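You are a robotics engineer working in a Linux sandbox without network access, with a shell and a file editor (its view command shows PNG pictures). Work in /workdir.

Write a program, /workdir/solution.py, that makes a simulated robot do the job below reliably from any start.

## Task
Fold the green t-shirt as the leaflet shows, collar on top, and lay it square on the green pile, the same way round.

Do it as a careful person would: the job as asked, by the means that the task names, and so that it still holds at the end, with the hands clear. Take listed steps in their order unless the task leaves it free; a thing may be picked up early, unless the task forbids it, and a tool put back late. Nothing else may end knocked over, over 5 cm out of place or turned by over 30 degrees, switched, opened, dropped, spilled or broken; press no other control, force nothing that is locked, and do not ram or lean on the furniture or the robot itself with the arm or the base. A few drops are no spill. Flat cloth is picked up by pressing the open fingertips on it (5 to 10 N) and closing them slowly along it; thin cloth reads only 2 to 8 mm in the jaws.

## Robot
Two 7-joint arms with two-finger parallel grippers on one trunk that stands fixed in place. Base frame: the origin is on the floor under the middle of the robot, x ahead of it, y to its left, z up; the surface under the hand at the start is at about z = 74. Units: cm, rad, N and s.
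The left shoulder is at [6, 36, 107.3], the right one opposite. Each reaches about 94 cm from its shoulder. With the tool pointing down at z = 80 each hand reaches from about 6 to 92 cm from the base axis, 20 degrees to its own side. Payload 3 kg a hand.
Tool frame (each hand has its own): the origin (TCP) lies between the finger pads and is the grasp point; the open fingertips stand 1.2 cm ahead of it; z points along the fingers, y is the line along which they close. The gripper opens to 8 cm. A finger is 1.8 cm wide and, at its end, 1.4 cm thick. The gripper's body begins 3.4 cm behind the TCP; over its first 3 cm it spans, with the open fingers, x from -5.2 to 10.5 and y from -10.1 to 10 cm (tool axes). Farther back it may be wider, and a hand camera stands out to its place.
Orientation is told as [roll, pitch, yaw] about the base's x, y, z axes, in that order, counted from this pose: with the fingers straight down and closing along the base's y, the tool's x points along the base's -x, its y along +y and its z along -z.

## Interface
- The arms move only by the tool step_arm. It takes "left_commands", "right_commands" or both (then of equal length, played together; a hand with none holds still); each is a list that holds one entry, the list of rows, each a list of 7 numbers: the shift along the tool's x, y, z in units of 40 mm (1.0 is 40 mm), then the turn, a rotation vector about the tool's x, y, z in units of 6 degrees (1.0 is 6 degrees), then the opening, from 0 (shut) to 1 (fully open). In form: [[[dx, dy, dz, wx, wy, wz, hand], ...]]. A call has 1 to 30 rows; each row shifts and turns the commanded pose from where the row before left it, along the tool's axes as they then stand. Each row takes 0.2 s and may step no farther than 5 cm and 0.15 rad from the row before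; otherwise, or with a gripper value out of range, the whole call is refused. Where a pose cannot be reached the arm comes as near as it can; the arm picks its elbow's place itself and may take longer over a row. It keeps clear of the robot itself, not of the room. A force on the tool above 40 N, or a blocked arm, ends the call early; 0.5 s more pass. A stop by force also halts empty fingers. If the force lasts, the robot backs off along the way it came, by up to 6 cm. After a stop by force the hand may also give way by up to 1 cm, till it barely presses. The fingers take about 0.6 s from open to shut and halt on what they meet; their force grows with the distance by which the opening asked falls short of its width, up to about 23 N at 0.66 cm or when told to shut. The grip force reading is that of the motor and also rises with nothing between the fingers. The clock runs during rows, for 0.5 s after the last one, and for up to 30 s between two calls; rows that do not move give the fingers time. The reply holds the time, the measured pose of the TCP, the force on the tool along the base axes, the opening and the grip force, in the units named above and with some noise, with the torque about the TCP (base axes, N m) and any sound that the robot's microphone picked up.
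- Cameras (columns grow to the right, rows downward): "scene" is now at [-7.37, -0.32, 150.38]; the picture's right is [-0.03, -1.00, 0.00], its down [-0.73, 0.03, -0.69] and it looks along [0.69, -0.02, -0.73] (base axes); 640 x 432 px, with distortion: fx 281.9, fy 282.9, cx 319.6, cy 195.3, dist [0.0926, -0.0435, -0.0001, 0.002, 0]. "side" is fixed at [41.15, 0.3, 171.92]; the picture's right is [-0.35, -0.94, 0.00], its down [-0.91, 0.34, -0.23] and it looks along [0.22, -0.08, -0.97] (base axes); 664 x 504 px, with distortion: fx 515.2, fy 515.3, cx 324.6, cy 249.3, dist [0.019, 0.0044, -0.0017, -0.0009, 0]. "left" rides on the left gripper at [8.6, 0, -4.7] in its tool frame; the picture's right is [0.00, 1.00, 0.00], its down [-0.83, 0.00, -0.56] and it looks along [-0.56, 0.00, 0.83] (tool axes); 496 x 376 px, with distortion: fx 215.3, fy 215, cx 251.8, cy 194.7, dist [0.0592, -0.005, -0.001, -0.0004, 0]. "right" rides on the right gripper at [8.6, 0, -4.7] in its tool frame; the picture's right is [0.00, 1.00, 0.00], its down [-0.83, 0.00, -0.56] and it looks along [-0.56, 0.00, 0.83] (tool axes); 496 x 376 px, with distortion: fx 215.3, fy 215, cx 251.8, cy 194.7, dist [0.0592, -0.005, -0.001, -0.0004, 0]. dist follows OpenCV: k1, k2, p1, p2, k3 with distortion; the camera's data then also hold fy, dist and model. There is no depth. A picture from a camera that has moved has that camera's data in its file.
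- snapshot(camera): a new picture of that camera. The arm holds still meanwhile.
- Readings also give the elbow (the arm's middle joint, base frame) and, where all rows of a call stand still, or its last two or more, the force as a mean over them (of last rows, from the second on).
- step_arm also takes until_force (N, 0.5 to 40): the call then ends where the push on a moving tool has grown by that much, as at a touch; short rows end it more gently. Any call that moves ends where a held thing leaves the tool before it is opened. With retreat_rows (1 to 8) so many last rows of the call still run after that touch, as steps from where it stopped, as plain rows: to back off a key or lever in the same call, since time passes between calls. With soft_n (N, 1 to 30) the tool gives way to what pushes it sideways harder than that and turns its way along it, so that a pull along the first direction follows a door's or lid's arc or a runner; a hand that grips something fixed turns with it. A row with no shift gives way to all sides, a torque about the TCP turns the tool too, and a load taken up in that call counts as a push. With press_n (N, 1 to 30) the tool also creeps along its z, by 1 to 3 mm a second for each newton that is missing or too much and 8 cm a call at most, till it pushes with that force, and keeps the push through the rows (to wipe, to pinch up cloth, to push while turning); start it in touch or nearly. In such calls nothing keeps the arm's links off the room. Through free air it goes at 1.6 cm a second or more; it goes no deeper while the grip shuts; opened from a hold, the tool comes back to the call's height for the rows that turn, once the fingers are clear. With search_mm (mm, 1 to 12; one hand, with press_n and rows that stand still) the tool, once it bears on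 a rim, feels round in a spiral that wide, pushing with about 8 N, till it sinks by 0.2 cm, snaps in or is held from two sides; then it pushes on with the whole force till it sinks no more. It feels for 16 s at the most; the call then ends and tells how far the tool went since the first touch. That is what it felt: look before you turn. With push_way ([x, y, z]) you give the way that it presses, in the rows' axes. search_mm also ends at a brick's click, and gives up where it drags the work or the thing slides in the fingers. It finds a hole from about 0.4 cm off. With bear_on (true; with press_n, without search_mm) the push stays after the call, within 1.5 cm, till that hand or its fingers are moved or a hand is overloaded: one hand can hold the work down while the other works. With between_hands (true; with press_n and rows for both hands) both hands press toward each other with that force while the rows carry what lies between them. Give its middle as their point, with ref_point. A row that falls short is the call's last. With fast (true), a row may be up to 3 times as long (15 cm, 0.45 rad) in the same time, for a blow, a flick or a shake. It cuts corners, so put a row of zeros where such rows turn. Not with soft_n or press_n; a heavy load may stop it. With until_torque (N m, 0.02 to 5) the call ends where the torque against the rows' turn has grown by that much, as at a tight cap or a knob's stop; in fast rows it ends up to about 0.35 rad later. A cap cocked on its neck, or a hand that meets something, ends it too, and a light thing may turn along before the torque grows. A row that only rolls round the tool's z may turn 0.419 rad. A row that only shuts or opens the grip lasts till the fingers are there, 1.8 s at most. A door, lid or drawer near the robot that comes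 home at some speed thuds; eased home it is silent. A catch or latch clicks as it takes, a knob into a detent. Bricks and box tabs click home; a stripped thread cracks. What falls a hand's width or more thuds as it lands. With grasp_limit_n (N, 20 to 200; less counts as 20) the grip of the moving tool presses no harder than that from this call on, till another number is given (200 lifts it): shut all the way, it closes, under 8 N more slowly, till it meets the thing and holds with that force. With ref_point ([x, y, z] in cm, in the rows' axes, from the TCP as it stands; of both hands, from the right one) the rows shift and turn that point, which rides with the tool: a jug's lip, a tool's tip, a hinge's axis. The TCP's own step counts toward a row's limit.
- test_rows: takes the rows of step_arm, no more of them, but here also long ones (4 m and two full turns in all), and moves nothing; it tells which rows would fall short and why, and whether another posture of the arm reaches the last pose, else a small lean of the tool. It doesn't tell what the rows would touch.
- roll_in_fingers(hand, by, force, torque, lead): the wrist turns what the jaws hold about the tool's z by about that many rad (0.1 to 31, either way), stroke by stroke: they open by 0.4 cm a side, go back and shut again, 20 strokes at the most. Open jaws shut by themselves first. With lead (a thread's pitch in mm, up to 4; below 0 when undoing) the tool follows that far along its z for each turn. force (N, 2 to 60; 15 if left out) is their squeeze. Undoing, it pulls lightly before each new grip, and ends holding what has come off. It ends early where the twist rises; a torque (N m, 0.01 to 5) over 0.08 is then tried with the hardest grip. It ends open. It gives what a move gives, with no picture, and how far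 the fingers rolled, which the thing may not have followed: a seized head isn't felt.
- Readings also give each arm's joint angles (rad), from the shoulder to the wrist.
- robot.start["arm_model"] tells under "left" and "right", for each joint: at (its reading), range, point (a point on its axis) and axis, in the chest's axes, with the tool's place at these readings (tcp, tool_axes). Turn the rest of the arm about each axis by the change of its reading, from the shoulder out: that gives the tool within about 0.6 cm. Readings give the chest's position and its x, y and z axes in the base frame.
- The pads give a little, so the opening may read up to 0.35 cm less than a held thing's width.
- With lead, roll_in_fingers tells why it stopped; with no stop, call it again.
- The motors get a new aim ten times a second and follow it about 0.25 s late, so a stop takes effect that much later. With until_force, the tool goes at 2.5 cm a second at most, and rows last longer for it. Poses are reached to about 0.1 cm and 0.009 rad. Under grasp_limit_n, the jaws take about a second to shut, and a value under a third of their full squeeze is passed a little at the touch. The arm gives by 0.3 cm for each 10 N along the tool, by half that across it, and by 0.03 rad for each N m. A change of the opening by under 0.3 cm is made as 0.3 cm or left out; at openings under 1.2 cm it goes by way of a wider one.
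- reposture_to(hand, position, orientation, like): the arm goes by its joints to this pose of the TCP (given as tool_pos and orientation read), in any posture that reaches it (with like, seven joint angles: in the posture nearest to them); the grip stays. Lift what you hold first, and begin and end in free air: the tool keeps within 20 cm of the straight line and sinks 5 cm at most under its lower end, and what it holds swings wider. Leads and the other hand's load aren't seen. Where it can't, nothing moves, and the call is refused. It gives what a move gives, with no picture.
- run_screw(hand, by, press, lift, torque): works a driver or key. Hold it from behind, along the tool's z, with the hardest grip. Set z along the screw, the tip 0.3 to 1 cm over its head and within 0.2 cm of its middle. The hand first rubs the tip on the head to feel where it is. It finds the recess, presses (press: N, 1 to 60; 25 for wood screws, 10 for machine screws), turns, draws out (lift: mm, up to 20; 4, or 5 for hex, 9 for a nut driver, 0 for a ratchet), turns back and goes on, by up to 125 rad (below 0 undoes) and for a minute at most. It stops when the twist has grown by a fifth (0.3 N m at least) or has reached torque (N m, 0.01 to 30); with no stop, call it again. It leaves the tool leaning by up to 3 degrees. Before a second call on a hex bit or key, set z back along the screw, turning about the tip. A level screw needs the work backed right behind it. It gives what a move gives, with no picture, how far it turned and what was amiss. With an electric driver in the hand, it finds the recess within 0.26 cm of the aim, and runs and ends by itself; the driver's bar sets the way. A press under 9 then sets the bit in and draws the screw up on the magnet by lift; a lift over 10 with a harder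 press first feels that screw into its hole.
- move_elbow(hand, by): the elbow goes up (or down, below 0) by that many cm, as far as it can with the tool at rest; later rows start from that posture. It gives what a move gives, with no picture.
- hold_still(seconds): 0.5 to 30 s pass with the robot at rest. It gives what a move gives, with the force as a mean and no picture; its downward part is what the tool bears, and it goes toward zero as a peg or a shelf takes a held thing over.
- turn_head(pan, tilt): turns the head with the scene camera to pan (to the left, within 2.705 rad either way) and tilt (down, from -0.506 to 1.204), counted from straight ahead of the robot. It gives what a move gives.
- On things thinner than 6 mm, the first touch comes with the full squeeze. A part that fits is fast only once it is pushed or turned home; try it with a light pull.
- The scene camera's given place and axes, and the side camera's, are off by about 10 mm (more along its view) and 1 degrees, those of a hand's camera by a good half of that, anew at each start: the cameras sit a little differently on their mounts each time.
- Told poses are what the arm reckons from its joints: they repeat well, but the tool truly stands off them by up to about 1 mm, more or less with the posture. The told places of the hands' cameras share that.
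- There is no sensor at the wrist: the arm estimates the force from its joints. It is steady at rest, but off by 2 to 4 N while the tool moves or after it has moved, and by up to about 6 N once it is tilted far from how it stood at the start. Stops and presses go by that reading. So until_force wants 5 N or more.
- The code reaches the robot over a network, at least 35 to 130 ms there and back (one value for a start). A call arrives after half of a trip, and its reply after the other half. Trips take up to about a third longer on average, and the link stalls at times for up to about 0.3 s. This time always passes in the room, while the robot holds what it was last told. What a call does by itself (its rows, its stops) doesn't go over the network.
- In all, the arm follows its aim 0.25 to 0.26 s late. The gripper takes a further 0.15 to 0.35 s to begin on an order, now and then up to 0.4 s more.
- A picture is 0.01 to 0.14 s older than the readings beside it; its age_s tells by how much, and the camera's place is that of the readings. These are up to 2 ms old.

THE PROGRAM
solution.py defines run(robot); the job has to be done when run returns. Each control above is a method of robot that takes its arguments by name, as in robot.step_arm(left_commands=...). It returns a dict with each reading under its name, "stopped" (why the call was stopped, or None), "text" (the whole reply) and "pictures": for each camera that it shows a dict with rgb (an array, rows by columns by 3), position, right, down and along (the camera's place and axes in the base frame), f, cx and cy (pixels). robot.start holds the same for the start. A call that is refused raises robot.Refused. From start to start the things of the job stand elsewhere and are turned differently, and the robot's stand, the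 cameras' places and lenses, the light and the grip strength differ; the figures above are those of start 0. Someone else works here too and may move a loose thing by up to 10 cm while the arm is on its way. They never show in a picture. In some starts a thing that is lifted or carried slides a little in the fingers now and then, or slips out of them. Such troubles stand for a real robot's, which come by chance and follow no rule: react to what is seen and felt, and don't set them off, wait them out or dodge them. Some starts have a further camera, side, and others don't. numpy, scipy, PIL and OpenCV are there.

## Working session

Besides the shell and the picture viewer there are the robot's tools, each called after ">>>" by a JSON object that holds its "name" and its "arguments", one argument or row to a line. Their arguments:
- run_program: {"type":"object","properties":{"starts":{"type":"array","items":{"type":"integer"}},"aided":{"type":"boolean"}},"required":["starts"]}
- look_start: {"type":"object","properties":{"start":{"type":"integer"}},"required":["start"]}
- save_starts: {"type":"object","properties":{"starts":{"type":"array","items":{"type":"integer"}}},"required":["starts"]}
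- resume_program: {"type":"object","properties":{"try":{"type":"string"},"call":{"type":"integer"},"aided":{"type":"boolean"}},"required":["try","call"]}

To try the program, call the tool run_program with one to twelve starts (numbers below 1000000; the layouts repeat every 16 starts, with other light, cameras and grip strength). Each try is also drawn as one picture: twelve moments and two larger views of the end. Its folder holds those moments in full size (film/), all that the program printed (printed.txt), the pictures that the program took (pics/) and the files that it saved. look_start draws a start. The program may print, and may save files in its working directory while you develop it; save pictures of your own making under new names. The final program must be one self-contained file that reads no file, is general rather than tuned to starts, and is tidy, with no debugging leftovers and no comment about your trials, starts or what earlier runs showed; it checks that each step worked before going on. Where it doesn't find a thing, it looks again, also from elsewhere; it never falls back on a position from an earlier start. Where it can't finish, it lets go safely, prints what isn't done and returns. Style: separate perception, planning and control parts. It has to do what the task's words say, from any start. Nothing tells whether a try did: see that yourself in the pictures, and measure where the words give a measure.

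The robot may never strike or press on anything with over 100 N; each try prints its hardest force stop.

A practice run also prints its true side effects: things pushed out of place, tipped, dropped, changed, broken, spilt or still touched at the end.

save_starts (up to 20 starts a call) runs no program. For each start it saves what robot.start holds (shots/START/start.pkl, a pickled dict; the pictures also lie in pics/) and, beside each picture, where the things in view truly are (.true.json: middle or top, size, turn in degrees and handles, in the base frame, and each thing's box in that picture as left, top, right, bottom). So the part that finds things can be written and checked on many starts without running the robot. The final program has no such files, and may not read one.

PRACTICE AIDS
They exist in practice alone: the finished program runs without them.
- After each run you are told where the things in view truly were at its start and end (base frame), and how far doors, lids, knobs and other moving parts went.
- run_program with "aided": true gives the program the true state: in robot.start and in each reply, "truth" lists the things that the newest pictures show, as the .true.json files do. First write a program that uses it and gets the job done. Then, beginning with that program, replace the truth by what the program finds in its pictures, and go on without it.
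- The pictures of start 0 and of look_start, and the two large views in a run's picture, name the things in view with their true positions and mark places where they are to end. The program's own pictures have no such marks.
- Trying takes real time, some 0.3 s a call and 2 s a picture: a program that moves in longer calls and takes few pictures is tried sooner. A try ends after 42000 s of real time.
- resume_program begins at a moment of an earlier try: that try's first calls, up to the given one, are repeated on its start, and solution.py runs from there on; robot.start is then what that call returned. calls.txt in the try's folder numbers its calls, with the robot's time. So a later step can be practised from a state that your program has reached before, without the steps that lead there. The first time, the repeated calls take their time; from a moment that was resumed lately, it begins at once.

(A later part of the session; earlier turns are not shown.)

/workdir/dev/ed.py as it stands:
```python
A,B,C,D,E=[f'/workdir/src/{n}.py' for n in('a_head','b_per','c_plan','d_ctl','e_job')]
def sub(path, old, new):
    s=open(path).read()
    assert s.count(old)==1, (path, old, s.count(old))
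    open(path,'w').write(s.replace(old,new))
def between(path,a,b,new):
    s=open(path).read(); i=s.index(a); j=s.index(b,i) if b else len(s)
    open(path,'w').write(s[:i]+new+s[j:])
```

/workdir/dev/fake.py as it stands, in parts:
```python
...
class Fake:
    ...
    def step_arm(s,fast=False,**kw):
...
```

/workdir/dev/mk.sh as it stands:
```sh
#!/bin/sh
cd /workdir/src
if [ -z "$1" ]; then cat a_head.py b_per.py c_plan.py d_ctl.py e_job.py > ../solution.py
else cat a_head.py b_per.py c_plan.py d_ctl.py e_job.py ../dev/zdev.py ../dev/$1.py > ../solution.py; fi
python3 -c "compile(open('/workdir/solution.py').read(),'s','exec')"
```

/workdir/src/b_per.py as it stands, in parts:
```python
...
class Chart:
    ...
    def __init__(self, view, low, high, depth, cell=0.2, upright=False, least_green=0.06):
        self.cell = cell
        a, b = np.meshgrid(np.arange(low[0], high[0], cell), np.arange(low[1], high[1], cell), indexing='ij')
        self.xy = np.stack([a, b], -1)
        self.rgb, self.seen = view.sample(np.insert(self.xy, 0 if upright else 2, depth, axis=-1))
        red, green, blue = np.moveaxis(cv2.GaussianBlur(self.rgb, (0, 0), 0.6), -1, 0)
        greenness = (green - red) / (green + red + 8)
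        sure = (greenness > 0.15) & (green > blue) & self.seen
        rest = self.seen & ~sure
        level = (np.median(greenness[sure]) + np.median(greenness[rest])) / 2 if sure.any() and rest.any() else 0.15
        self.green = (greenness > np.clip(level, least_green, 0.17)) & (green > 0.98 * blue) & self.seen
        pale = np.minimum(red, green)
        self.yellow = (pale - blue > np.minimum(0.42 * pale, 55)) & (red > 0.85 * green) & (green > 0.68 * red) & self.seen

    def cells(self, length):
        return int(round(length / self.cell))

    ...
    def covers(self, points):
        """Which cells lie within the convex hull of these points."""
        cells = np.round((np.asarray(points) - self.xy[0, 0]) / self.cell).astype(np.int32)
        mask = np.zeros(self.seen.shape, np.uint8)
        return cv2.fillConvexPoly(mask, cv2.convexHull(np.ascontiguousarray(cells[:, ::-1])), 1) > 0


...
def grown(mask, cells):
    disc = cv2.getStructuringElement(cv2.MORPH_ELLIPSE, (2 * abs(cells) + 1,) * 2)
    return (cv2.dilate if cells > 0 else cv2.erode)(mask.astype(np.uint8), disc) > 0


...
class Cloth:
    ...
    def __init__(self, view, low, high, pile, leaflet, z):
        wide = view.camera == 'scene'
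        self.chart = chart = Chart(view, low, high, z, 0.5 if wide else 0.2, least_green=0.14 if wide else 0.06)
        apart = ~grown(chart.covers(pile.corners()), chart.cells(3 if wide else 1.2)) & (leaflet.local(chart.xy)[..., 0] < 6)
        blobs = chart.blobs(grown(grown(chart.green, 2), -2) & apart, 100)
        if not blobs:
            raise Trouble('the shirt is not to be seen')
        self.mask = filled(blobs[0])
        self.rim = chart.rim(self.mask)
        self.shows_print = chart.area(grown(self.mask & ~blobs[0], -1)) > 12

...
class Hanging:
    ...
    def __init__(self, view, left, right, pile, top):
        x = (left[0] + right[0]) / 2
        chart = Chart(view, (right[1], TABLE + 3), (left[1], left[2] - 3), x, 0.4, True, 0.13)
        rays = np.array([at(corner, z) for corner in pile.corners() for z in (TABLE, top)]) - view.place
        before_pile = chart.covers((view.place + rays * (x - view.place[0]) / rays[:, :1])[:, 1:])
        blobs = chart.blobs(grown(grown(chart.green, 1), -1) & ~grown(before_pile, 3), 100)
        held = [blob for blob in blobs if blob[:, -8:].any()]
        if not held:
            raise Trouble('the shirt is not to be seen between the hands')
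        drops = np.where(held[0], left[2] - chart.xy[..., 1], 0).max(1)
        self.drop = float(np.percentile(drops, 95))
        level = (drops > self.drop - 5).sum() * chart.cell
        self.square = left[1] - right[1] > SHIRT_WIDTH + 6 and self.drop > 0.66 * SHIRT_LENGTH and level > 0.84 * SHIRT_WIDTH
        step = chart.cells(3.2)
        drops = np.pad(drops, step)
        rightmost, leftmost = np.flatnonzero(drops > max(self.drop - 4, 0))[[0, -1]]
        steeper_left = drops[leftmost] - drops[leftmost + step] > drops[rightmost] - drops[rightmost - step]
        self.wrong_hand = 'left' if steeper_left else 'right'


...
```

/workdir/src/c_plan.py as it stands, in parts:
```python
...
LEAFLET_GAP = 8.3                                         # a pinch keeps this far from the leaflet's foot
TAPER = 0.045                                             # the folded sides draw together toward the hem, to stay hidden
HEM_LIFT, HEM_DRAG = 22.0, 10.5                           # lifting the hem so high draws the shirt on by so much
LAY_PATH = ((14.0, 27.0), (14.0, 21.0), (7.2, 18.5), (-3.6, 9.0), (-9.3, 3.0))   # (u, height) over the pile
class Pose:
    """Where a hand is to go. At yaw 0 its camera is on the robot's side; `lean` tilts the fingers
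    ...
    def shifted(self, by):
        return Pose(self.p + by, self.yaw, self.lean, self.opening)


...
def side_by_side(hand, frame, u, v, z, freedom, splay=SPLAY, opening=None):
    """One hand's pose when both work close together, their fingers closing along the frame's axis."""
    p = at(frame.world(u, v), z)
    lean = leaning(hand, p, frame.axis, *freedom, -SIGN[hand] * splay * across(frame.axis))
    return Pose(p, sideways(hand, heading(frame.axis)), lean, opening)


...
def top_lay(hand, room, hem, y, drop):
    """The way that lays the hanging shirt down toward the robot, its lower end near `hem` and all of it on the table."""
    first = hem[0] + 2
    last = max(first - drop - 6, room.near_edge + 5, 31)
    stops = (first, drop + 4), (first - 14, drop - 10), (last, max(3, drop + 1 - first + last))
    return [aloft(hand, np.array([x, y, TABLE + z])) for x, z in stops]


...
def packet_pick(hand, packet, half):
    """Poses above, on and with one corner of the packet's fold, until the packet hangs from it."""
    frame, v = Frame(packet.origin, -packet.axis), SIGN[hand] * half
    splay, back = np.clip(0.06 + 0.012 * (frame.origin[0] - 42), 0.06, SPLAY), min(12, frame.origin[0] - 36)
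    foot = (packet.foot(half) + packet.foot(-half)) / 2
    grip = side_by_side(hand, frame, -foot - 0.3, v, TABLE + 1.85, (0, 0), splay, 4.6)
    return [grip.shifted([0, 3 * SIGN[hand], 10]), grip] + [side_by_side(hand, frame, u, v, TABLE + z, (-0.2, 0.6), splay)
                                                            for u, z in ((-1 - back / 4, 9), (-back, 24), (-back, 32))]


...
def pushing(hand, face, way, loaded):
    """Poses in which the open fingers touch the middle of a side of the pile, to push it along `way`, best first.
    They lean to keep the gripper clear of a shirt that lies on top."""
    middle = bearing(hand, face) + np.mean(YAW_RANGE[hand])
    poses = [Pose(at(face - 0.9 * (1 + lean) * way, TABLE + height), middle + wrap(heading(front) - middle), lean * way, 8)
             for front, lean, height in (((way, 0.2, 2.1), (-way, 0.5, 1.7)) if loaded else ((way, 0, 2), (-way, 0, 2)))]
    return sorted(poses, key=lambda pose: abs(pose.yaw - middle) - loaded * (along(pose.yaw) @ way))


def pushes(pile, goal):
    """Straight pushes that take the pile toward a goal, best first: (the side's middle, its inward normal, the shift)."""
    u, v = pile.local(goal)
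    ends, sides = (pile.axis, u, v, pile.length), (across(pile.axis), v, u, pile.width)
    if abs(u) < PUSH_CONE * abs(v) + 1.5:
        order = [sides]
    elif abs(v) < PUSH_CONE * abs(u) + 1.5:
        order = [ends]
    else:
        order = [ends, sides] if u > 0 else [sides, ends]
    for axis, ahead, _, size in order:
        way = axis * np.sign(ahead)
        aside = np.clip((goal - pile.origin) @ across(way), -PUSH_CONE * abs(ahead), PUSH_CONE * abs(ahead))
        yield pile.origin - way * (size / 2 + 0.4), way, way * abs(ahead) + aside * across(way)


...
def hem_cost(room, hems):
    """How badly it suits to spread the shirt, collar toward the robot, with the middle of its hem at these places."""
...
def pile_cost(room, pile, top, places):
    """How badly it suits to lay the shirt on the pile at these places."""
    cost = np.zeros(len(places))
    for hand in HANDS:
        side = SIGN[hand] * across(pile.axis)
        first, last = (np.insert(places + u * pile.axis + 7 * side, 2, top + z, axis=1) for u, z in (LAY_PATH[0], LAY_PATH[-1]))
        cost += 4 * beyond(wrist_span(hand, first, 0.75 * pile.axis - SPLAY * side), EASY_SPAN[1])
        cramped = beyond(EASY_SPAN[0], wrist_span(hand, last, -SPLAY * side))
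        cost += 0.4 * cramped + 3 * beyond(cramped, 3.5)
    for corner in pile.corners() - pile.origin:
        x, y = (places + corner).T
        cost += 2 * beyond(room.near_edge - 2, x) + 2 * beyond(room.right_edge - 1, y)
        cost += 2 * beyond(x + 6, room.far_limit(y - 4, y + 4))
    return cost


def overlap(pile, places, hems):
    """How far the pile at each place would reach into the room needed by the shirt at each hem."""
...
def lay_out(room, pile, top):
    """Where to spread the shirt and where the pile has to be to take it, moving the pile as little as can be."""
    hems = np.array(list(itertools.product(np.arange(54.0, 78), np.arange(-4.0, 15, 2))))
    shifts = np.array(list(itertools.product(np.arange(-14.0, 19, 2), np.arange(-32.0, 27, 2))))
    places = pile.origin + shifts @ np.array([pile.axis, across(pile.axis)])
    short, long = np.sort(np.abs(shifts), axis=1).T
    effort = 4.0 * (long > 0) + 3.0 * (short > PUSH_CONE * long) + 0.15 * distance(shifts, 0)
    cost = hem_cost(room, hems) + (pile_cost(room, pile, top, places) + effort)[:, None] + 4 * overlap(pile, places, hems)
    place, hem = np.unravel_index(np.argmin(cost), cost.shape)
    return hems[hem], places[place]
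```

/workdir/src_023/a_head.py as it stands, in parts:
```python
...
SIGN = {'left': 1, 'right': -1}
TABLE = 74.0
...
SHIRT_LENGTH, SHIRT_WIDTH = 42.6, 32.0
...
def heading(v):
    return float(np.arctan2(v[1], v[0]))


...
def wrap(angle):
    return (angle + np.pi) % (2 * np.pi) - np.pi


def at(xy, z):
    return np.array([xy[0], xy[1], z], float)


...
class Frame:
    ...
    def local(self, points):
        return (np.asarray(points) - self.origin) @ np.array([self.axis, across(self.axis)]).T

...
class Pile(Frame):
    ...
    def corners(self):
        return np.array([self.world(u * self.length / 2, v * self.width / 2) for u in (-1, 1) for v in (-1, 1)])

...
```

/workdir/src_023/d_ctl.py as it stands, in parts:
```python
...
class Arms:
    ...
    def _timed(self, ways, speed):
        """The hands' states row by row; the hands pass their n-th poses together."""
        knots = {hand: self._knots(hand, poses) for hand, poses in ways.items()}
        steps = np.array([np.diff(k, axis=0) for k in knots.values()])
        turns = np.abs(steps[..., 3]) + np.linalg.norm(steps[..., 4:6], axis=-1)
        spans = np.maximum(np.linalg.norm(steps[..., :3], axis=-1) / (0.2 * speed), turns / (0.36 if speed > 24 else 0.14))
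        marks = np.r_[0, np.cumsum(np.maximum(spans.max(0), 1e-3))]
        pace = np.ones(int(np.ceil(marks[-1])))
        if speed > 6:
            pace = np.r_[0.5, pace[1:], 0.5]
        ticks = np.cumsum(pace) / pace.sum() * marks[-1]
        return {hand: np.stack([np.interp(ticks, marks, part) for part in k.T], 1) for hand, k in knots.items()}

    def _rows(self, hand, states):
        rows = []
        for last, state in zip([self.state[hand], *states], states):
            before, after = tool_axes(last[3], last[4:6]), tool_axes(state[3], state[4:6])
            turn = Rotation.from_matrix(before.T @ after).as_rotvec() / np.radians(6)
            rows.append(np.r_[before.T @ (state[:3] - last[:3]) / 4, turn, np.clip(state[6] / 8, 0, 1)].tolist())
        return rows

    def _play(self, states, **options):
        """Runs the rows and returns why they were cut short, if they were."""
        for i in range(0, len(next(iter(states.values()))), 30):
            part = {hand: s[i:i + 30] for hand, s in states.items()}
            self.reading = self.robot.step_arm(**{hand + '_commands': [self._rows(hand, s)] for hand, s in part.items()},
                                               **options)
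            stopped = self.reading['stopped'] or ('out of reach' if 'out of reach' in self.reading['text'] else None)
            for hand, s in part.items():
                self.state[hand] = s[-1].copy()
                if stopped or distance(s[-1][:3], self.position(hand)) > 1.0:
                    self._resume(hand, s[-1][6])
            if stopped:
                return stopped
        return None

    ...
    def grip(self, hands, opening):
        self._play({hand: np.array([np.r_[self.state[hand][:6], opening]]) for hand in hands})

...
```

```bash
cd /workdir; cat src/e_job.py
```

```text
# ---------------------------------------------------------------- the job

PATIENCE = 850   # no step is begun anew after so many seconds


class Job:
    """The steps of the job, each of which looks, acts and checks."""

    def __init__(self, robot):
        self.robot, self.arms, self.mounts = robot, Arms(robot), {}
        self.top = self.pile = self.first_sight = self.home = self.room = self.hem = self.pile_place = None
        self.laid = False

    # ---- moving about and looking

    def view(self, camera):
        time.sleep(0.15)
        return View(self.robot.snapshot(camera=camera)['pictures'][camera], camera, self.mounts.get(camera))

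    def raised(self, hand, z=TABLE + 13):
        pose = self.arms.pose(hand)
        return pose.shifted([0, 0, max(0, z - pose.p[2])])

    def fly(self, goals):
        """Takes empty hands to poses high over the table, by way of a better posture where one is needed."""
        ways = {}
        for hand, goal in goals.items():
            if distance(goal.p, self.arms.position(hand)) > 1 or self.arms.twisted(hand):
                clear = self.raised(hand, TABLE + 22)
                ways[hand] = [aloft(hand, clear.p + at(8 * unit(goal.p - clear.p)[:2], 0)), goal]
        if ways and any(self.arms.twisted(hand) for hand in ways):
            self.arms.attempt({hand: [self.raised(hand, TABLE + 20)] for hand in ways})
        elif not ways or not self.arms.attempt(ways, 60):
            return
        for hand in sorted(ways, key=lambda hand: -abs(goals[hand].p[1])):
            try:
                self.arms.reposture(hand, goals[hand])
            except self.robot.Refused:
                self.arms.attempt({hand: ways[hand]}, 40)

    def clear_hands(self):
        self.fly({hand: parked(hand) for hand in HANDS})

    def look(self, hand, target, height=42, yaw=None):
        goals = {hand: viewpoint(hand, target, height, yaw)}
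        if not self.arms.holds(other(hand)):
            goals[other(hand)] = parked(other(hand))
        self.fly(goals)
        return self.view(hand)

    def search(self, find):
        """Gives `find` views of the whole table, with the head turned anew for each, till it has what it seeks."""
        self.clear_hands()
        for pan in (0.0, -0.45, 0.45):
            with contextlib.suppress(Trouble):
                return find(self.view('scene'))
            self.robot.turn_head(pan=pan, tilt=0.85)
        try:
            return find(self.view('scene'))
        finally:
            self.robot.turn_head(pan=0.0, tilt=0.85)

    def cloth(self, view, low, high, z):
        return Cloth(view, low, high, self.pile, self.room.leaflet, z)

    def see_cloth(self, hand, target, height=42, thickness=0.6, yaw=None):
        low, high = (max(self.room.near_edge - 12, 8), target[1] - 45), (target[0] + 35, target[1] + 45)
        return self.cloth(self.look(hand, target, height, yaw), low, high, TABLE + thickness)

    def see_spread(self):
        return self.see_cloth('left', self.hem - [SHIRT_LENGTH / 2, 0])

    # ---- gripping

    def check_hold(self, hands):
        if not all(self.arms.holds(hand) for hand in hands):
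            raise Trouble('the cloth is not between the fingers')

    def carry(self, ways, speed):
        self.arms.move(ways, speed)
        self.check_hold(ways)

    def let_go(self, hands):
        self.arms.grip(hands, 3)
        self.arms.attempt({hand: lifted_off(hand, self.arms.pose(hand)) for hand in hands}, 24)

    def pinch(self, approaches):
        """Presses the open fingertips on the cloth and closes them; takes each hand's pose above and on the cloth.
        Returns whether every hand has got hold."""
        self.arms.move({hand: [self.raised(hand), above, grip.shifted([0, 0, 2.8])]
                        for hand, (above, grip) in approaches.items()})
        self.arms.move({hand: [grip] for hand, (_, grip) in approaches.items()}, 4.5)
        self.arms.grip(approaches, 0)
        if all(self.arms.holds(hand) for hand in approaches):
            return True
        self.let_go(approaches)
        return False

    def pinch_by_touch(self, hand, grip, start):
        """As pinch, for cloth of unknown thickness that is no higher than `start`."""
        self.arms.move({hand: [self.raised(hand), grip.shifted([0, 0, TABLE + 17 - grip.p[2]]),
                               grip.shifted([0, 0, start + FINGERTIP - grip.p[2]])]})
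        self.arms.attempt({hand: [grip]}, 2.5, until_force=7)
        self.arms.grip([hand], 0)
        self.arms.move({hand: [self.arms.pose(hand).shifted([0, 0, 5])]}, 20)
        return self.arms.holds(hand)

    def set_down(self):
        """Brings what the hands hold aloft down on the free part of the table, lets go and clears the hands."""
        holding = [hand for hand in HANDS if self.arms.holds(hand)]
        if self.room and any(self.laid or self.arms.position(hand)[2] > TABLE + 15 for hand in holding):
            self.fly({hand: parked(hand) for hand in HANDS if hand not in holding})
            ways = {}
            for hand in holding:
                place = [self.rope_x(), self.hem[1] + 10 * SIGN[hand] * len(holding)]
                high = self.raised(hand, TABLE + 30)
                ways[hand] = [high, aloft(hand, at(place, high.p[2])), aloft(hand, at(place, TABLE + 8))]
            self.arms.attempt(ways, 20)
        self.let_go(HANDS)
        self.clear_hands()

    # ---- getting to know the table

    def survey(self):
        """Finds the pile, tunes the cameras on its print, and decides where to work."""
        self.mounts = {}
        overview, rough = self.search(lambda view: (view, find_pile_roughly(view, PILE_TOP)))
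        near, views = at(rough, PILE_TOP), [overview]
        for hand in ('right', 'left'):
            for pose in calibration_poses(hand, near):
                self.fly({hand: pose, other(hand): parked(other(hand))})
                views.append(self.view(hand))
        self.mounts, self.top = calibrate(views, near)
        self.first_sight = measure_pile(self.look('right', rough, 38), rough, self.top)
        self.pile, self.home = self.first_sight[0], self.first_sight[0].origin
        self.room = self.search(lambda view: Room(*find_table_edges(view, self.home), *find_leaflet(view)))
        self.hem, self.pile_place = lay_out(self.room, self.pile, self.top)

    # ---- sliding the pile

    def see_pile(self):
        view = self.look('right', self.pile.origin, 38)
        if self.laid:
            rim = self.pile.local(measure_stack(view, self.pile, self.top))
            self.pile = self.pile.moved_to(self.pile.world(*np.percentile(rim, [3, 97], axis=0).mean(0)))
            return
        try:
            self.pile = follow_pile(view, self.pile.origin, self.first_sight, self.top)
        except Trouble:
            near = self.search(lambda view: find_pile_roughly(view, self.top))
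            self.pile = follow_pile(self.look('right', near, 38), near, self.first_sight, self.top)

    def check_pile(self):
        """Looks at the pile again; if someone has moved it, that is where it belongs now."""
        before = self.pile.origin
        self.see_pile()
        if distance(before, self.pile.origin) > 3:
            self.home = self.home + self.pile.origin - before
            self.pile_place = lay_out(self.room, self.pile, self.top)[1]

    def push_pile(self, goal):
        for (face, way, shift), hand in itertools.product(pushes(self.pile, goal), ('right', 'left')):
            for touch in pushing(hand, face, way, self.laid):
                ready, end = touch.shifted(at(-2.5 * way, 0)), touch.shifted(at(shift, 0))
                approach = [ready.shifted([0, 0, 14]), ready.shifted([0, 0, 2])]
                self.fly({other(hand): parked(other(hand))})
                if self.arms.can_follow({hand: approach + [touch, end]}):
                    self.arms.move({hand: approach})
                    self.arms.attempt({hand: [ready, touch, end]}, 9)
                    end = self.arms.pose(hand)
                    self.arms.attempt({hand: [end.shifted(at(-2.5 * way, 0.7)), end.shifted(at(-3.5 * way, 13))]}, 20)
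                    self.pile = self.pile.moved_to(self.pile.origin + (end.p - touch.p)[:2])
                    return
        raise Trouble('the pile cannot be pushed from any side')

    def slide_pile(self, goal, within):
        for _ in range(4):
            if distance(self.pile.origin, goal) < within:
                return
            self.push_pile(goal)
            self.see_pile()
        if distance(self.pile.origin, goal) > within + 1:
            raise Trouble('the pile does not go where it is pushed')

    def make_room(self):
        if not self.laid:
            with contextlib.suppress(Trouble):
                self.check_pile()
        if overlap(self.pile, self.pile.origin[None], self.hem[None]).max() > 1:
            self.slide_pile(self.pile_place, 2)

    # ---- step 1: spreading the shirt face down

    def rope_x(self):
        return float(np.clip(self.hem[0] - 20, 42, 52))

    def trail(self, height, length):
        """The left hand lets the shirt hang, then trails it leftward so that its lowest part lies out to the right."""
        start = np.array([self.rope_x(), self.hem[1] - 14])
        self.carry({'left': [self.raised('left', TABLE + 18), aloft('left', at(start, TABLE + height))]}, 40)
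        self.arms.grip(['left'], 0)
        self.carry({'left': [aloft('left', at(start + [0, length], TABLE + max(6, height + 4 - length)))]}, 28)

    def find_heap(self):
        """The middle of the loose shirt and how high it may be there."""
        table = (self.room.near_edge, -70), (100, 70)
        try:
            near = self.search(lambda view: self.cloth(view, *table, TABLE + 3).middle())
        except Trouble:
            if self.laid:
                return self.pile.origin, self.top + 7
            raise
        return self.cloth(self.look(handy(near), near, 36), near - 25, near + 25, TABLE + 3).middle(), TABLE + 9

    def draw_out(self):
        """Takes the shirt anywhere and lays it out long, which brings one of its ends to light."""
        for depth in (TABLE + 4.4, PINCH_HEIGHT, PINCH_HEIGHT, PINCH_HEIGHT):
            place, height = self.find_heap()
            hand, roomy = handy(place), self.room.far_limit(place[1] - 12, place[1] + 12) > place[0] + 11
            if self.pinch_by_touch(hand, pinching(hand, place, -0.6 * SIGN[hand] * roomy, 8, depth), height):
                self.laid = False
                if hand == 'left':
                    self.trail(46, 42)
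                    return self.arms.grip(['left'], 7)
                self.carry({hand: [self.raised(hand, TABLE + 30)]}, 30)
                self.set_down()
        raise Trouble('the shirt cannot be picked up')

    def take_end(self, hand, way, near):
        """Pinches the part of the shirt that lies farthest along `way`, looking for it around `near`."""
        for _ in range(3):
            tip = self.room.kept_clear(self.see_cloth(hand, np.array(near), 34).tip(unit(way)))
            if self.pinch_by_touch(hand, pinching(hand, tip, sideways(hand), 3.4, PINCH_HEIGHT - 0.2), TABLE + 3):
                return
        raise Trouble('an end of the shirt cannot be picked up')

    def stretch(self):
        """Holds the shirt up nearly taut between the hands and tells how it hangs."""
        def apart(half):
            return {hand: [aloft(hand, np.array([self.rope_x(), self.hem[1] + SIGN[hand] * half, TABLE + 45]))]
                    for hand in HANDS}

        self.carry(apart(14), 35)
        for _ in range(2):
            if not self.arms.attempt(apart(SLEEVE[1] - 1.7), 2.5, until_force=5):
                break
        self.check_hold(HANDS)
        return Hanging(self.view('scene'), *map(self.arms.position, HANDS), self.pile, self.top)

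    def lay_from_top(self, drop):
        sides = {hand: self.arms.position(hand)[1] - 0.4 * SIGN[hand] for hand in HANDS}
        self.carry({hand: top_lay(hand, self.room, self.hem, y, drop) for hand, y in sides.items()}, 22)

    def hang_by_sleeves(self):
        """Takes two ends of the shirt, then trades them for others till each hand has a sleeve,
        and lays the shirt down. Returns whether it got the sleeves."""
        middle = self.rope_x(), self.hem[1] - 6
        self.take_end('left', (0, -1), middle)
        self.trail(56, 34)
        self.take_end('right', (-0.25, -1), middle)
        for trades_left in (3, 2, 1, 0):
            hanging = self.stretch()
            self.lay_from_top(max(hanging.drop, 25))
            if hanging.square or not trades_left:
                self.let_go(HANDS)
                return hanging.square
            hand = hanging.wrong_hand
            self.let_go([hand])
            self.take_end(hand, (1, 0.6 * SIGN[hand]), self.hem + [-12, 8 * SIGN[hand]])

    def hem_shape(self, cloth, straight):
        shape = cloth.shape(Frame(self.hem, (-1, 0)), straight)
        if abs(shape.width - SHIRT_WIDTH) > 4 or shape.axis[0] > -0.9 or abs(shape.skew) > 0.25:
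            raise Trouble('the hem does not lie open')
        return shape

    def lay_from_hem(self, cloth):
        """Lifts the shirt by the corners of its hem and lays it down again, which smooths it."""
        shape = self.hem_shape(cloth, (2, 12))
        spots = {hand: self.room.kept_clear(shape.world(*shape.corner(-SIGN[hand], 0.6, 1.6))) for hand in HANDS}
        grips = {hand: pinching(hand, spot, sideways(hand, heading(-shape.axis)), 3.2) for hand, spot in spots.items()}
        if self.pinch({hand: (grip.shifted([0, 0, 10]), grip) for hand, grip in grips.items()}):
            half = max(distance(*spots.values()), SHIRT_WIDTH - 3.4) / 2
            ways = {hand: hem_lay(hand, spot, self.hem, half) for hand, spot in spots.items()}
            self.carry({hand: way[0] for hand, way in ways.items()}, 30)
            self.carry({hand: way[1] for hand, way in ways.items()}, 22)
            self.let_go(HANDS)

    def is_smooth(self, shape):
        seen_length = min(SHIRT_LENGTH, shape.origin[0] - self.room.near_edge + 1)
        return (abs(shape.width - SHIRT_WIDTH) < 1.6 and shape.scatter < 0.9 and abs(shape.skew) < 0.06
                and shape.length > seen_length - 2
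                and all(abs(shape.outermost(s, 22)[1]) > SHIRT_WIDTH / 2 + 2.3 for s in (1, -1)))

    def smooth_out(self):
        """The outline of the opened shirt once it lies smooth, or None if it lies face up or stays creased."""
        cloth = self.see_spread()
        for _ in range(4):
            self.lay_from_hem(cloth)
            cloth = self.see_spread()
            if cloth.shows_print:
                break
            shape = self.hem_shape(cloth, BODY)
            if self.is_smooth(shape):
                return shape
        return None

    def spread(self):
        """Returns the outline of the shirt once it lies smooth and face down with its collar toward the robot."""
        opened = False
        for _ in range(4):
            if not opened:
                self.draw_out()
            opened = self.hang_by_sleeves()
            shape = self.smooth_out() if opened else None
            if shape:
                return shape
        raise Trouble('the shirt does not come to lie smooth and face down')

    # ---- steps 2 and 3: sides and sleeves in, hem up

    def turn_edge(self, plan, shape, speed):
        """Pinches and turns over an edge as `plan` has it for the shirt's outline; looks again after a miss."""
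        for _ in range(3):
            ways = plan(shape)
            if self.pinch({hand: way[:2] for hand, way in ways.items()}):
                self.carry({hand: way[2:] for hand, way in ways.items()}, speed)
                return self.let_go(HANDS)
            shape = self.see_spread().shape(shape, BODY)
        raise Trouble('an edge of the shirt cannot be picked up')

    def fold_side(self, shape, hem_hand, turn):
        """Folds in the side of the given hand, with its sleeve."""
        s, sleeve_height = -SIGN[hem_hand], TABLE + (2.4 if turn == 'first' else 3.2)

        def plan(shape):
            crease = side_crease(shape, s, self.pile, turn)
            u, v = shape.outermost(s, 22)
            overhang = self.room.near_edge + 1.2 - shape.world(u, v)[0]
            if overhang > 0:
                u, v = u - overhang, shape.side(s, u - overhang)
            spots = {hem_hand: shape.world(*shape.corner(s, 1.7, 0.7)), other(hem_hand): shape.world(u, v - s * 0.9)}
            return {hand: side_fold(hand, spot, crease.mirrored(spot), heading(-shape.axis), hand == hem_hand,
                                    TABLE + 2.1 if hand == hem_hand else sleeve_height) for hand, spot in spots.items()}

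        width = strip_width(self.pile, np.mean(BODY))
        if turn == 'first':
            width = (width + shape.width) / 2
        self.turn_edge(plan, shape, 20)
        shape = self.see_spread().shape(shape, BODY)
        if abs(shape.width - width) > 1.8 or abs(shape.outermost(s, 0)[1]) > shape.widths(SLEEVE[0]) / 2 + 1.8:
            raise Trouble('a side of the shirt is not folded in neatly')
        return shape

    def fold_hem(self, strip):
        line = SHIRT_LENGTH - self.pile.length - 1.4

        def plan(shape):
            ways = {}
            for hand in HANDS:
                u, v = shape.local(self.room.kept_clear(shape.world(*shape.corner(-SIGN[hand], 0.8, 1.9))))
                v = np.sign(v) * max(abs(v), 7)
                ways[hand] = hem_fold(hand, shape.world(u, v), shape.world(2 * line - u, v), heading(-shape.axis))
            return ways

        self.turn_edge(plan, strip, 19)
        packet = self.see_packet(strip)
        if abs(packet.width - self.pile.width) > 2.2 or abs(packet.length - self.pile.length - 0.8) > 2.2:
            raise Trouble('the hem is not folded up neatly')
        return packet

    def see_packet(self, guess):
        """The folded shirt is thick, so it is looked at along its middle line."""
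        return self.see_cloth('left', self.hem - [29 - HEM_DRAG, 0], 34, 2.0, 0.0).shape(guess, (2.5, 13))

    # ---- step 4: turning it over on to the pile

    def turn_over(self, packet):
        self.check_pile()
        self.slide_pile(self.pile_place, 1.5)
        self.clear_hands()
        half = max(packet.width / 2 - 1.4, 7.3)
        for _ in range(3):
            ways = {hand: packet_pick(hand, packet, half) for hand in HANDS}
            if self.pinch({hand: way[:2] for hand, way in ways.items()}):
                break
            packet = self.see_packet(packet)
        else:
            raise Trouble('the folded shirt cannot be picked up')
        self.carry({hand: way[2:] for hand, way in ways.items()}, 23)
        ways = {hand: packet_lay(hand, self.pile, self.top, half) for hand in HANDS}
        self.laid = True
        self.carry({hand: lay[:1] for hand, (lay, _) in ways.items()}, 23)
        self.arms.grip(HANDS, 0)
        self.carry({hand: lay[1:] for hand, (lay, _) in ways.items()}, 15)
        self.arms.grip(HANDS, 3)
        self.arms.attempt({hand: off for hand, (_, off) in ways.items()}, 20)

    def check_stack(self):
        view = self.look('right', self.pile.origin)
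        rim = self.pile.local(measure_stack(view, self.pile, self.top))
        sticks_out = (np.abs(rim) - [self.pile.length / 2, self.pile.width / 2]).max()
        measured, print_on_pile = self.first_sight
        askew = (heading(find_print(view, self.pile.origin, self.top + 2).axis) - heading(self.pile.axis)
                 - heading(print_on_pile.axis) + heading(measured.axis))
        if sticks_out > 2.8 or abs(wrap(askew)) > 0.22:
            raise Trouble('the shirt does not lie square on the pile')

    def fold_and_stack(self):
        self.make_room()
        shape = self.fold_side(self.spread(), 'right', 'first')
        strip = self.fold_side(shape, 'left', 'second')
        self.turn_over(self.fold_hem(strip))
        self.check_stack()

    def persist(self, step, tries, undone):
        """Runs a step until it succeeds, clearing the hands after each failure. Returns whether it did."""
        failures = Trouble, self.robot.Refused, ValueError, IndexError, cv2.error
        for _ in range(tries):
            try:
                step()
                return True
            except failures as failure:
                print(f'{step.__name__}: {failure}')
            with contextlib.suppress(*failures):
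                self.set_down()
            if self.arms.reading['clock'] > PATIENCE:
                break
        print(f'Not done: {undone}.')
        return False

    def put_pile_back(self):
        self.slide_pile(self.home, 2.2)


def run(robot):
    job = Job(robot)
    if job.persist(job.survey, 3, 'the shirt is not folded, as the pile or the leaflet was not found'):
        job.persist(job.fold_and_stack, 4, 'the shirt does not lie neatly folded on the pile')
        job.persist(job.put_pile_back, 2, 'the pile is not back in its place')
    job.persist(job.clear_hands, 1, 'the hands are not clear')
```

```bash
cd /workdir/dev; cp -r ../src ../src_024pre; cat > /tmp/e1.py <<'EOF'
import sys; sys.path.insert(0,'/workdir/dev')
from ed import *
sub(B,"""        self.yellow = (pale - blue > np.minimum(0.42 * pale, 55)) & (red > 0.85 * green) & (green > 0.68 * red) & self.seen
""","""        warm = (red > 0.85 * green) & (green > 0.68 * red)
        self.yellow = (pale - blue > np.minimum(0.42 * pale, 55)) & warm & self.seen
""")
sub(B,"""        apart = ~grown(chart.covers(pile.corners()), chart.cells(3 if wide else 1.2)) & (leaflet.local(chart.xy)[..., 0] < 6)
        blobs = chart.blobs(grown(grown(chart.green, 2), -2) & apart, 100)
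""","""        off_pile = ~grown(chart.covers(pile.corners()), chart.cells(3 if wide else 1.2))
        off_leaflet = leaflet.local(chart.xy)[..., 0] < 6
        blobs = chart.blobs(grown(grown(chart.green, 2), -2) & off_pile & off_leaflet, 100)
""")
sub(B,"""        self.square = left[1] - right[1] > SHIRT_WIDTH + 6 and self.drop > 0.66 * SHIRT_LENGTH and level > 0.84 * SHIRT_WIDTH
""","""        self.square = (left[1] - right[1] > SHIRT_WIDTH + 6 and self.drop > 0.66 * SHIRT_LENGTH
                       and level > 0.84 * SHIRT_WIDTH)
""")
sub(C,"# the folded sides draw together toward the hem, to stay hidden","# the folded sides narrow toward the hem, to stay hidden")
sub(C,'''"""The way that lays the hanging shirt down toward the robot, its lower end near `hem` and all of it on the table."""''',
 '''"""The way that lays the hanging shirt on the table toward the robot, with its lower end near `hem`."""''')
sub(C,"""    return [grip.shifted([0, 3 * SIGN[hand], 10]), grip] + [side_by_side(hand, frame, u, v, TABLE + z, (-0.2, 0.6), splay)
                                                            for u, z in ((-1 - back / 4, 9), (-back, 24), (-back, 32))]
""","""    way = [side_by_side(hand, frame, u, v, TABLE + z, (-0.2, 0.6), splay)
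           for u, z in ((-1 - back / 4, 9), (-back, 24), (-back, 32))]
    return [grip.shifted([0, 3 * SIGN[hand], 10]), grip] + way
""")
sub(C,"""    poses = [Pose(at(face - 0.9 * (1 + lean) * way, TABLE + height), middle + wrap(heading(front) - middle), lean * way, 8)
             for front, lean, height in (((way, 0.2, 2.1), (-way, 0.5, 1.7)) if loaded else ((way, 0, 2), (-way, 0, 2)))]
""","""    stances = ((way, 0.2, 2.1), (-way, 0.5, 1.7)) if loaded else ((way, 0, 2), (-way, 0, 2))
    poses = [Pose(at(face - 0.9 * (1 + lean) * way, TABLE + height), middle + wrap(heading(front) - middle),
                  lean * way, 8) for front, lean, height in stances]
""")
sub(C,'''"""Straight pushes that take the pile toward a goal, best first: (the side's middle, its inward normal, the shift)."""''',
 '''"""Straight pushes that take the pile toward a goal, best first: (a side's middle, its inward normal, shift)."""''')
sub(C,"""        first, last = (np.insert(places + u * pile.axis + 7 * side, 2, top + z, axis=1) for u, z in (LAY_PATH[0], LAY_PATH[-1]))
""","""        first, last = (np.insert(places + u * pile.axis + 7 * side, 2, top + z, axis=1)
                       for u, z in (LAY_PATH[0], LAY_PATH[-1]))
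""")
sub(C,"""    cost = hem_cost(room, hems) + (pile_cost(room, pile, top, places) + effort)[:, None] + 4 * overlap(pile, places, hems)
""","""    cost = hem_cost(room, hems) + (pile_cost(room, pile, top, places) + effort)[:, None]
    cost += 4 * overlap(pile, places, hems)
""")
sub(D,"""        spans = np.maximum(np.linalg.norm(steps[..., :3], axis=-1) / (0.2 * speed), turns / (0.36 if speed > 24 else 0.14))
""","""        shifts = np.linalg.norm(steps[..., :3], axis=-1)
        spans = np.maximum(shifts / (0.2 * speed), turns / (0.36 if speed > 24 else 0.14))
""")
sub(D,"""            self.reading = self.robot.step_arm(**{hand + '_commands': [self._rows(hand, s)] for hand, s in part.items()},
                                               **options)
""","""            commands = {hand + '_commands': [self._rows(hand, s)] for hand, s in part.items()}
            self.reading = self.robot.step_arm(**commands, **options)
""")
EOF
python3 /tmp/e1.py; cd ..; sh dev/mk.sh v1; awk 'length>120{print FILENAME": "FNR": "$0}' src/*.py; cat dev/v1.py; cat dev/zdev.py; ls runs
```

```text
def dev(S):
    job=Job(S)
    if job.persist(job.survey,2,'survey'):
        job.persist(job.fold_and_stack,2,'fold')
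        job.persist(job.put_pile_back,1,'back')
        job.look('right',job.pile.origin,42)


# ======================= dev only
import pickle, traceback, inspect, time
START=None
class Stop(BaseException): pass
class Spy:
    def __init__(s, robot):
        s._r=robot; s.start=robot.start; s.Refused=robot.Refused; s.t0=time.time(); s.n=0; s.f=open('log.txt','w'); s.truth=robot.start.get('truth'); s.pics=[]; s.job=None; s._last=robot.start; s._tee=None; s.data={}
    def say(s,*a): print(*a,file=s.f); s.f.flush()
    def tag(s):
        f=inspect.currentframe(); names=[]
        while f:
            if isinstance(f.f_locals.get('self'),Job) and f.f_code.co_name not in('carry_','persist','fold_and_stack','view','look','carry','see_cloth'): names.append(f.f_code.co_name)
            f=f.f_back
        return '/'.join(names[::-1][:4])
    def dump(s): pickle.dump(s.pics,open('pics.pkl','wb')); pickle.dump(s.data,open('data.pkl','wb'))
    def __getattr__(s,name):
        if name.startswith('_'): raise AttributeError(name)
        fn=getattr(s._r,name)
        def call(**kw):
            try: r=fn(**kw)
            except s.Refused as e:
                s.n+=1; s.say(f'#{s.n} REFUSED {name} [{s.tag()}] {str(e)[:200]}'); raise
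            s.n+=1
            if r.get('truth'): s.truth=r['truth']
            for t in s.truth or []:
                if t['name']=='green t-shirt': s._tee=t
            if name=='snapshot':
                c=kw['camera']; p=dict(r['pictures'][c]); s.say(f'#{s.n} snap {c} [{s.tag()}] pic{len(s.pics)}')
                p['png']=cv2.imencode('.jpg',np.ascontiguousarray(p.pop('rgb')[...,::-1]),[1,97])[1]
                p.update(cam=c,tag=s.tag(),tee=s._tee,n=s.n,truth=s.truth,mount=s.job.mounts.get(c) if s.job else None,reading={k:v for k,v in s._last.items() if k not in('pictures','text','truth','arm_model')}); s.pics.append(p); s.dump()
            elif name=='test_rows': s.say(f'#{s.n} test [{s.tag()}]',r['text'][:150])
            elif 'left_tool_pos' in r:
                s._last=r
                hs=[h for h in('left','right') if h+'_commands' in kw or kw.get('hand')==h]
                s.say(f"#{s.n} {time.time()-s.t0:.0f}s clk{r['clock']} [{s.tag()}] {name if name!='step_arm' else ''} "+' '.join(f"{h[0].upper()}{np.round(r[h+'_tool_pos'],1).tolist()} F{r[h+'_contact_force']} w{r[h+'_gripper_width']} q{np.round(r[h+'_joint angles'],1).tolist()}".replace(', ',',') for h in hs)+(f" STOP {r['stopped'][:110]}" if r['stopped'] else ''))
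                extra=[l for l in r['text'].split('\n') if ':' not in l[:32] or 'sound' in l or 'short' in l or 'reach' in l]
                extra=[l[:200] for l in extra if 'joints allow' not in l and not l.startswith('stopped')]
                if extra: s.say('      TEXT',extra)
            return r
        return call
def _brief(x):
    if isinstance(x,Shape): return f"Shape o{x.origin.round(1)} a{np.degrees(heading(-x.axis)):.1f} w{x.width:.1f} l{x.length:.1f} sc{x.scatter:.2f} sk{x.skew:.2f} out{[np.round(x.outermost(k,min(22,x.length/2)),1).tolist() for k in(1,-1)]}"
    if isinstance(x,Hanging): return f'hanging_outline({x.square},{x.drop:.0f},{x.wrong_hand[0]})'
    if isinstance(x,Pile): return f"Pile {x.origin.round(1)} a{np.degrees(heading(x.axis)):.1f} {x.length:.1f}x{x.width:.1f}"
    if isinstance(x,tuple): return str([_brief(y) for y in x])
    if isinstance(x,np.ndarray): return str(x.round(1).tolist()) if x.size<9 else 'arr'
    return str(round(x,2) if isinstance(x,float) else x)[:150]
def _watch(S,owner,name):
    fn=owner[name] if isinstance(owner,dict) else getattr(owner,name)
    def w(*a,**k):
        r=fn(*a,**k); S.say('   >>',name,_brief(r)); return r
    w.__name__=name
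    if isinstance(owner,dict): owner[name]=w
    else: setattr(owner,name,w)
_run=run; _Job_init=Job.__init__; _Tr_init=Trouble.__init__
def run(robot):
    S=Spy(robot)
    def init(self,r): _Job_init(self,r); S.job=self
    Job.__init__=init
    troubles=[]
    def tinit(self,m): _Tr_init(self,m); S.say('   !! TROUBLE',m); troubles.append(m)
    Trouble.__init__=tinit
    for n in('measure_pile','follow_pile','lay_out','find_table_edges'): _watch(S,globals(),n)
    _watch(S,Job,'stretch')
    for n in('shape','tip','middle'): _watch(S,Cloth,n)
    for n in('is_smooth',): _watch(S,Job,n)
    globals()['print']=lambda *a,**k:(S.f.write(' '.join(map(str,a))+'\n'),S.f.flush())
    try: dev(S)
    except Stop: S.say('DEV STOP')
    except Exception: S.say('EXC',traceback.format_exc())
    j=S.job
    if j is not None: S.data.update({k:(v if k not in('pile','room') or v is None else {a:(vars(b) if isinstance(b,Frame) else b) for a,b in vars(v).items()}) for k,v in vars(j).items() if k not in('robot','arms','first_sight')})
    S.dump()
002_start0
003_start6
003_start8
003_start9
004_start0
004_start12
004_start13
004_start15
004_start16
004_start21
004_start25
004_start29
004_start5
004_start6
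004_start8
004_start9
005_start0
006_start0
007_start0
008_start0
009_start0
010_start0
011_start1
011_start10
011_start11
011_start14
011_start2
011_start21
011_start25
011_start29
011_start3
011_start31
011_start4
011_start7
012_start0
013_start11
014_start11
015_start11
016_start0
016_start1
016_start10
016_start11
016_start13
016_start14
016_start2
016_start3
016_start4
016_start5
016_start7
016_start8
017_start0
018_start11
019_start0
020_start1
020_start11
020_start12
020_start13
020_start15
020_start2
020_start3
020_start5
020_start6
020_start7
020_start8
020_start9
021_start0
021_start1
021_start10
021_start11
021_start12
021_start13
021_start14
021_start15
021_start17
021_start19
021_start3
021_start4
022_start18
022_start20
022_start22
022_start23
022_start24
022_start28
022_start31
022_start32
022_start35
022_start37
022_start41
022_start45
023_start26
023_start27
023_start33
023_start34
023_start36
023_start38
023_start39
023_start47
023_start48
023_start51
023_start53
023_start57
```

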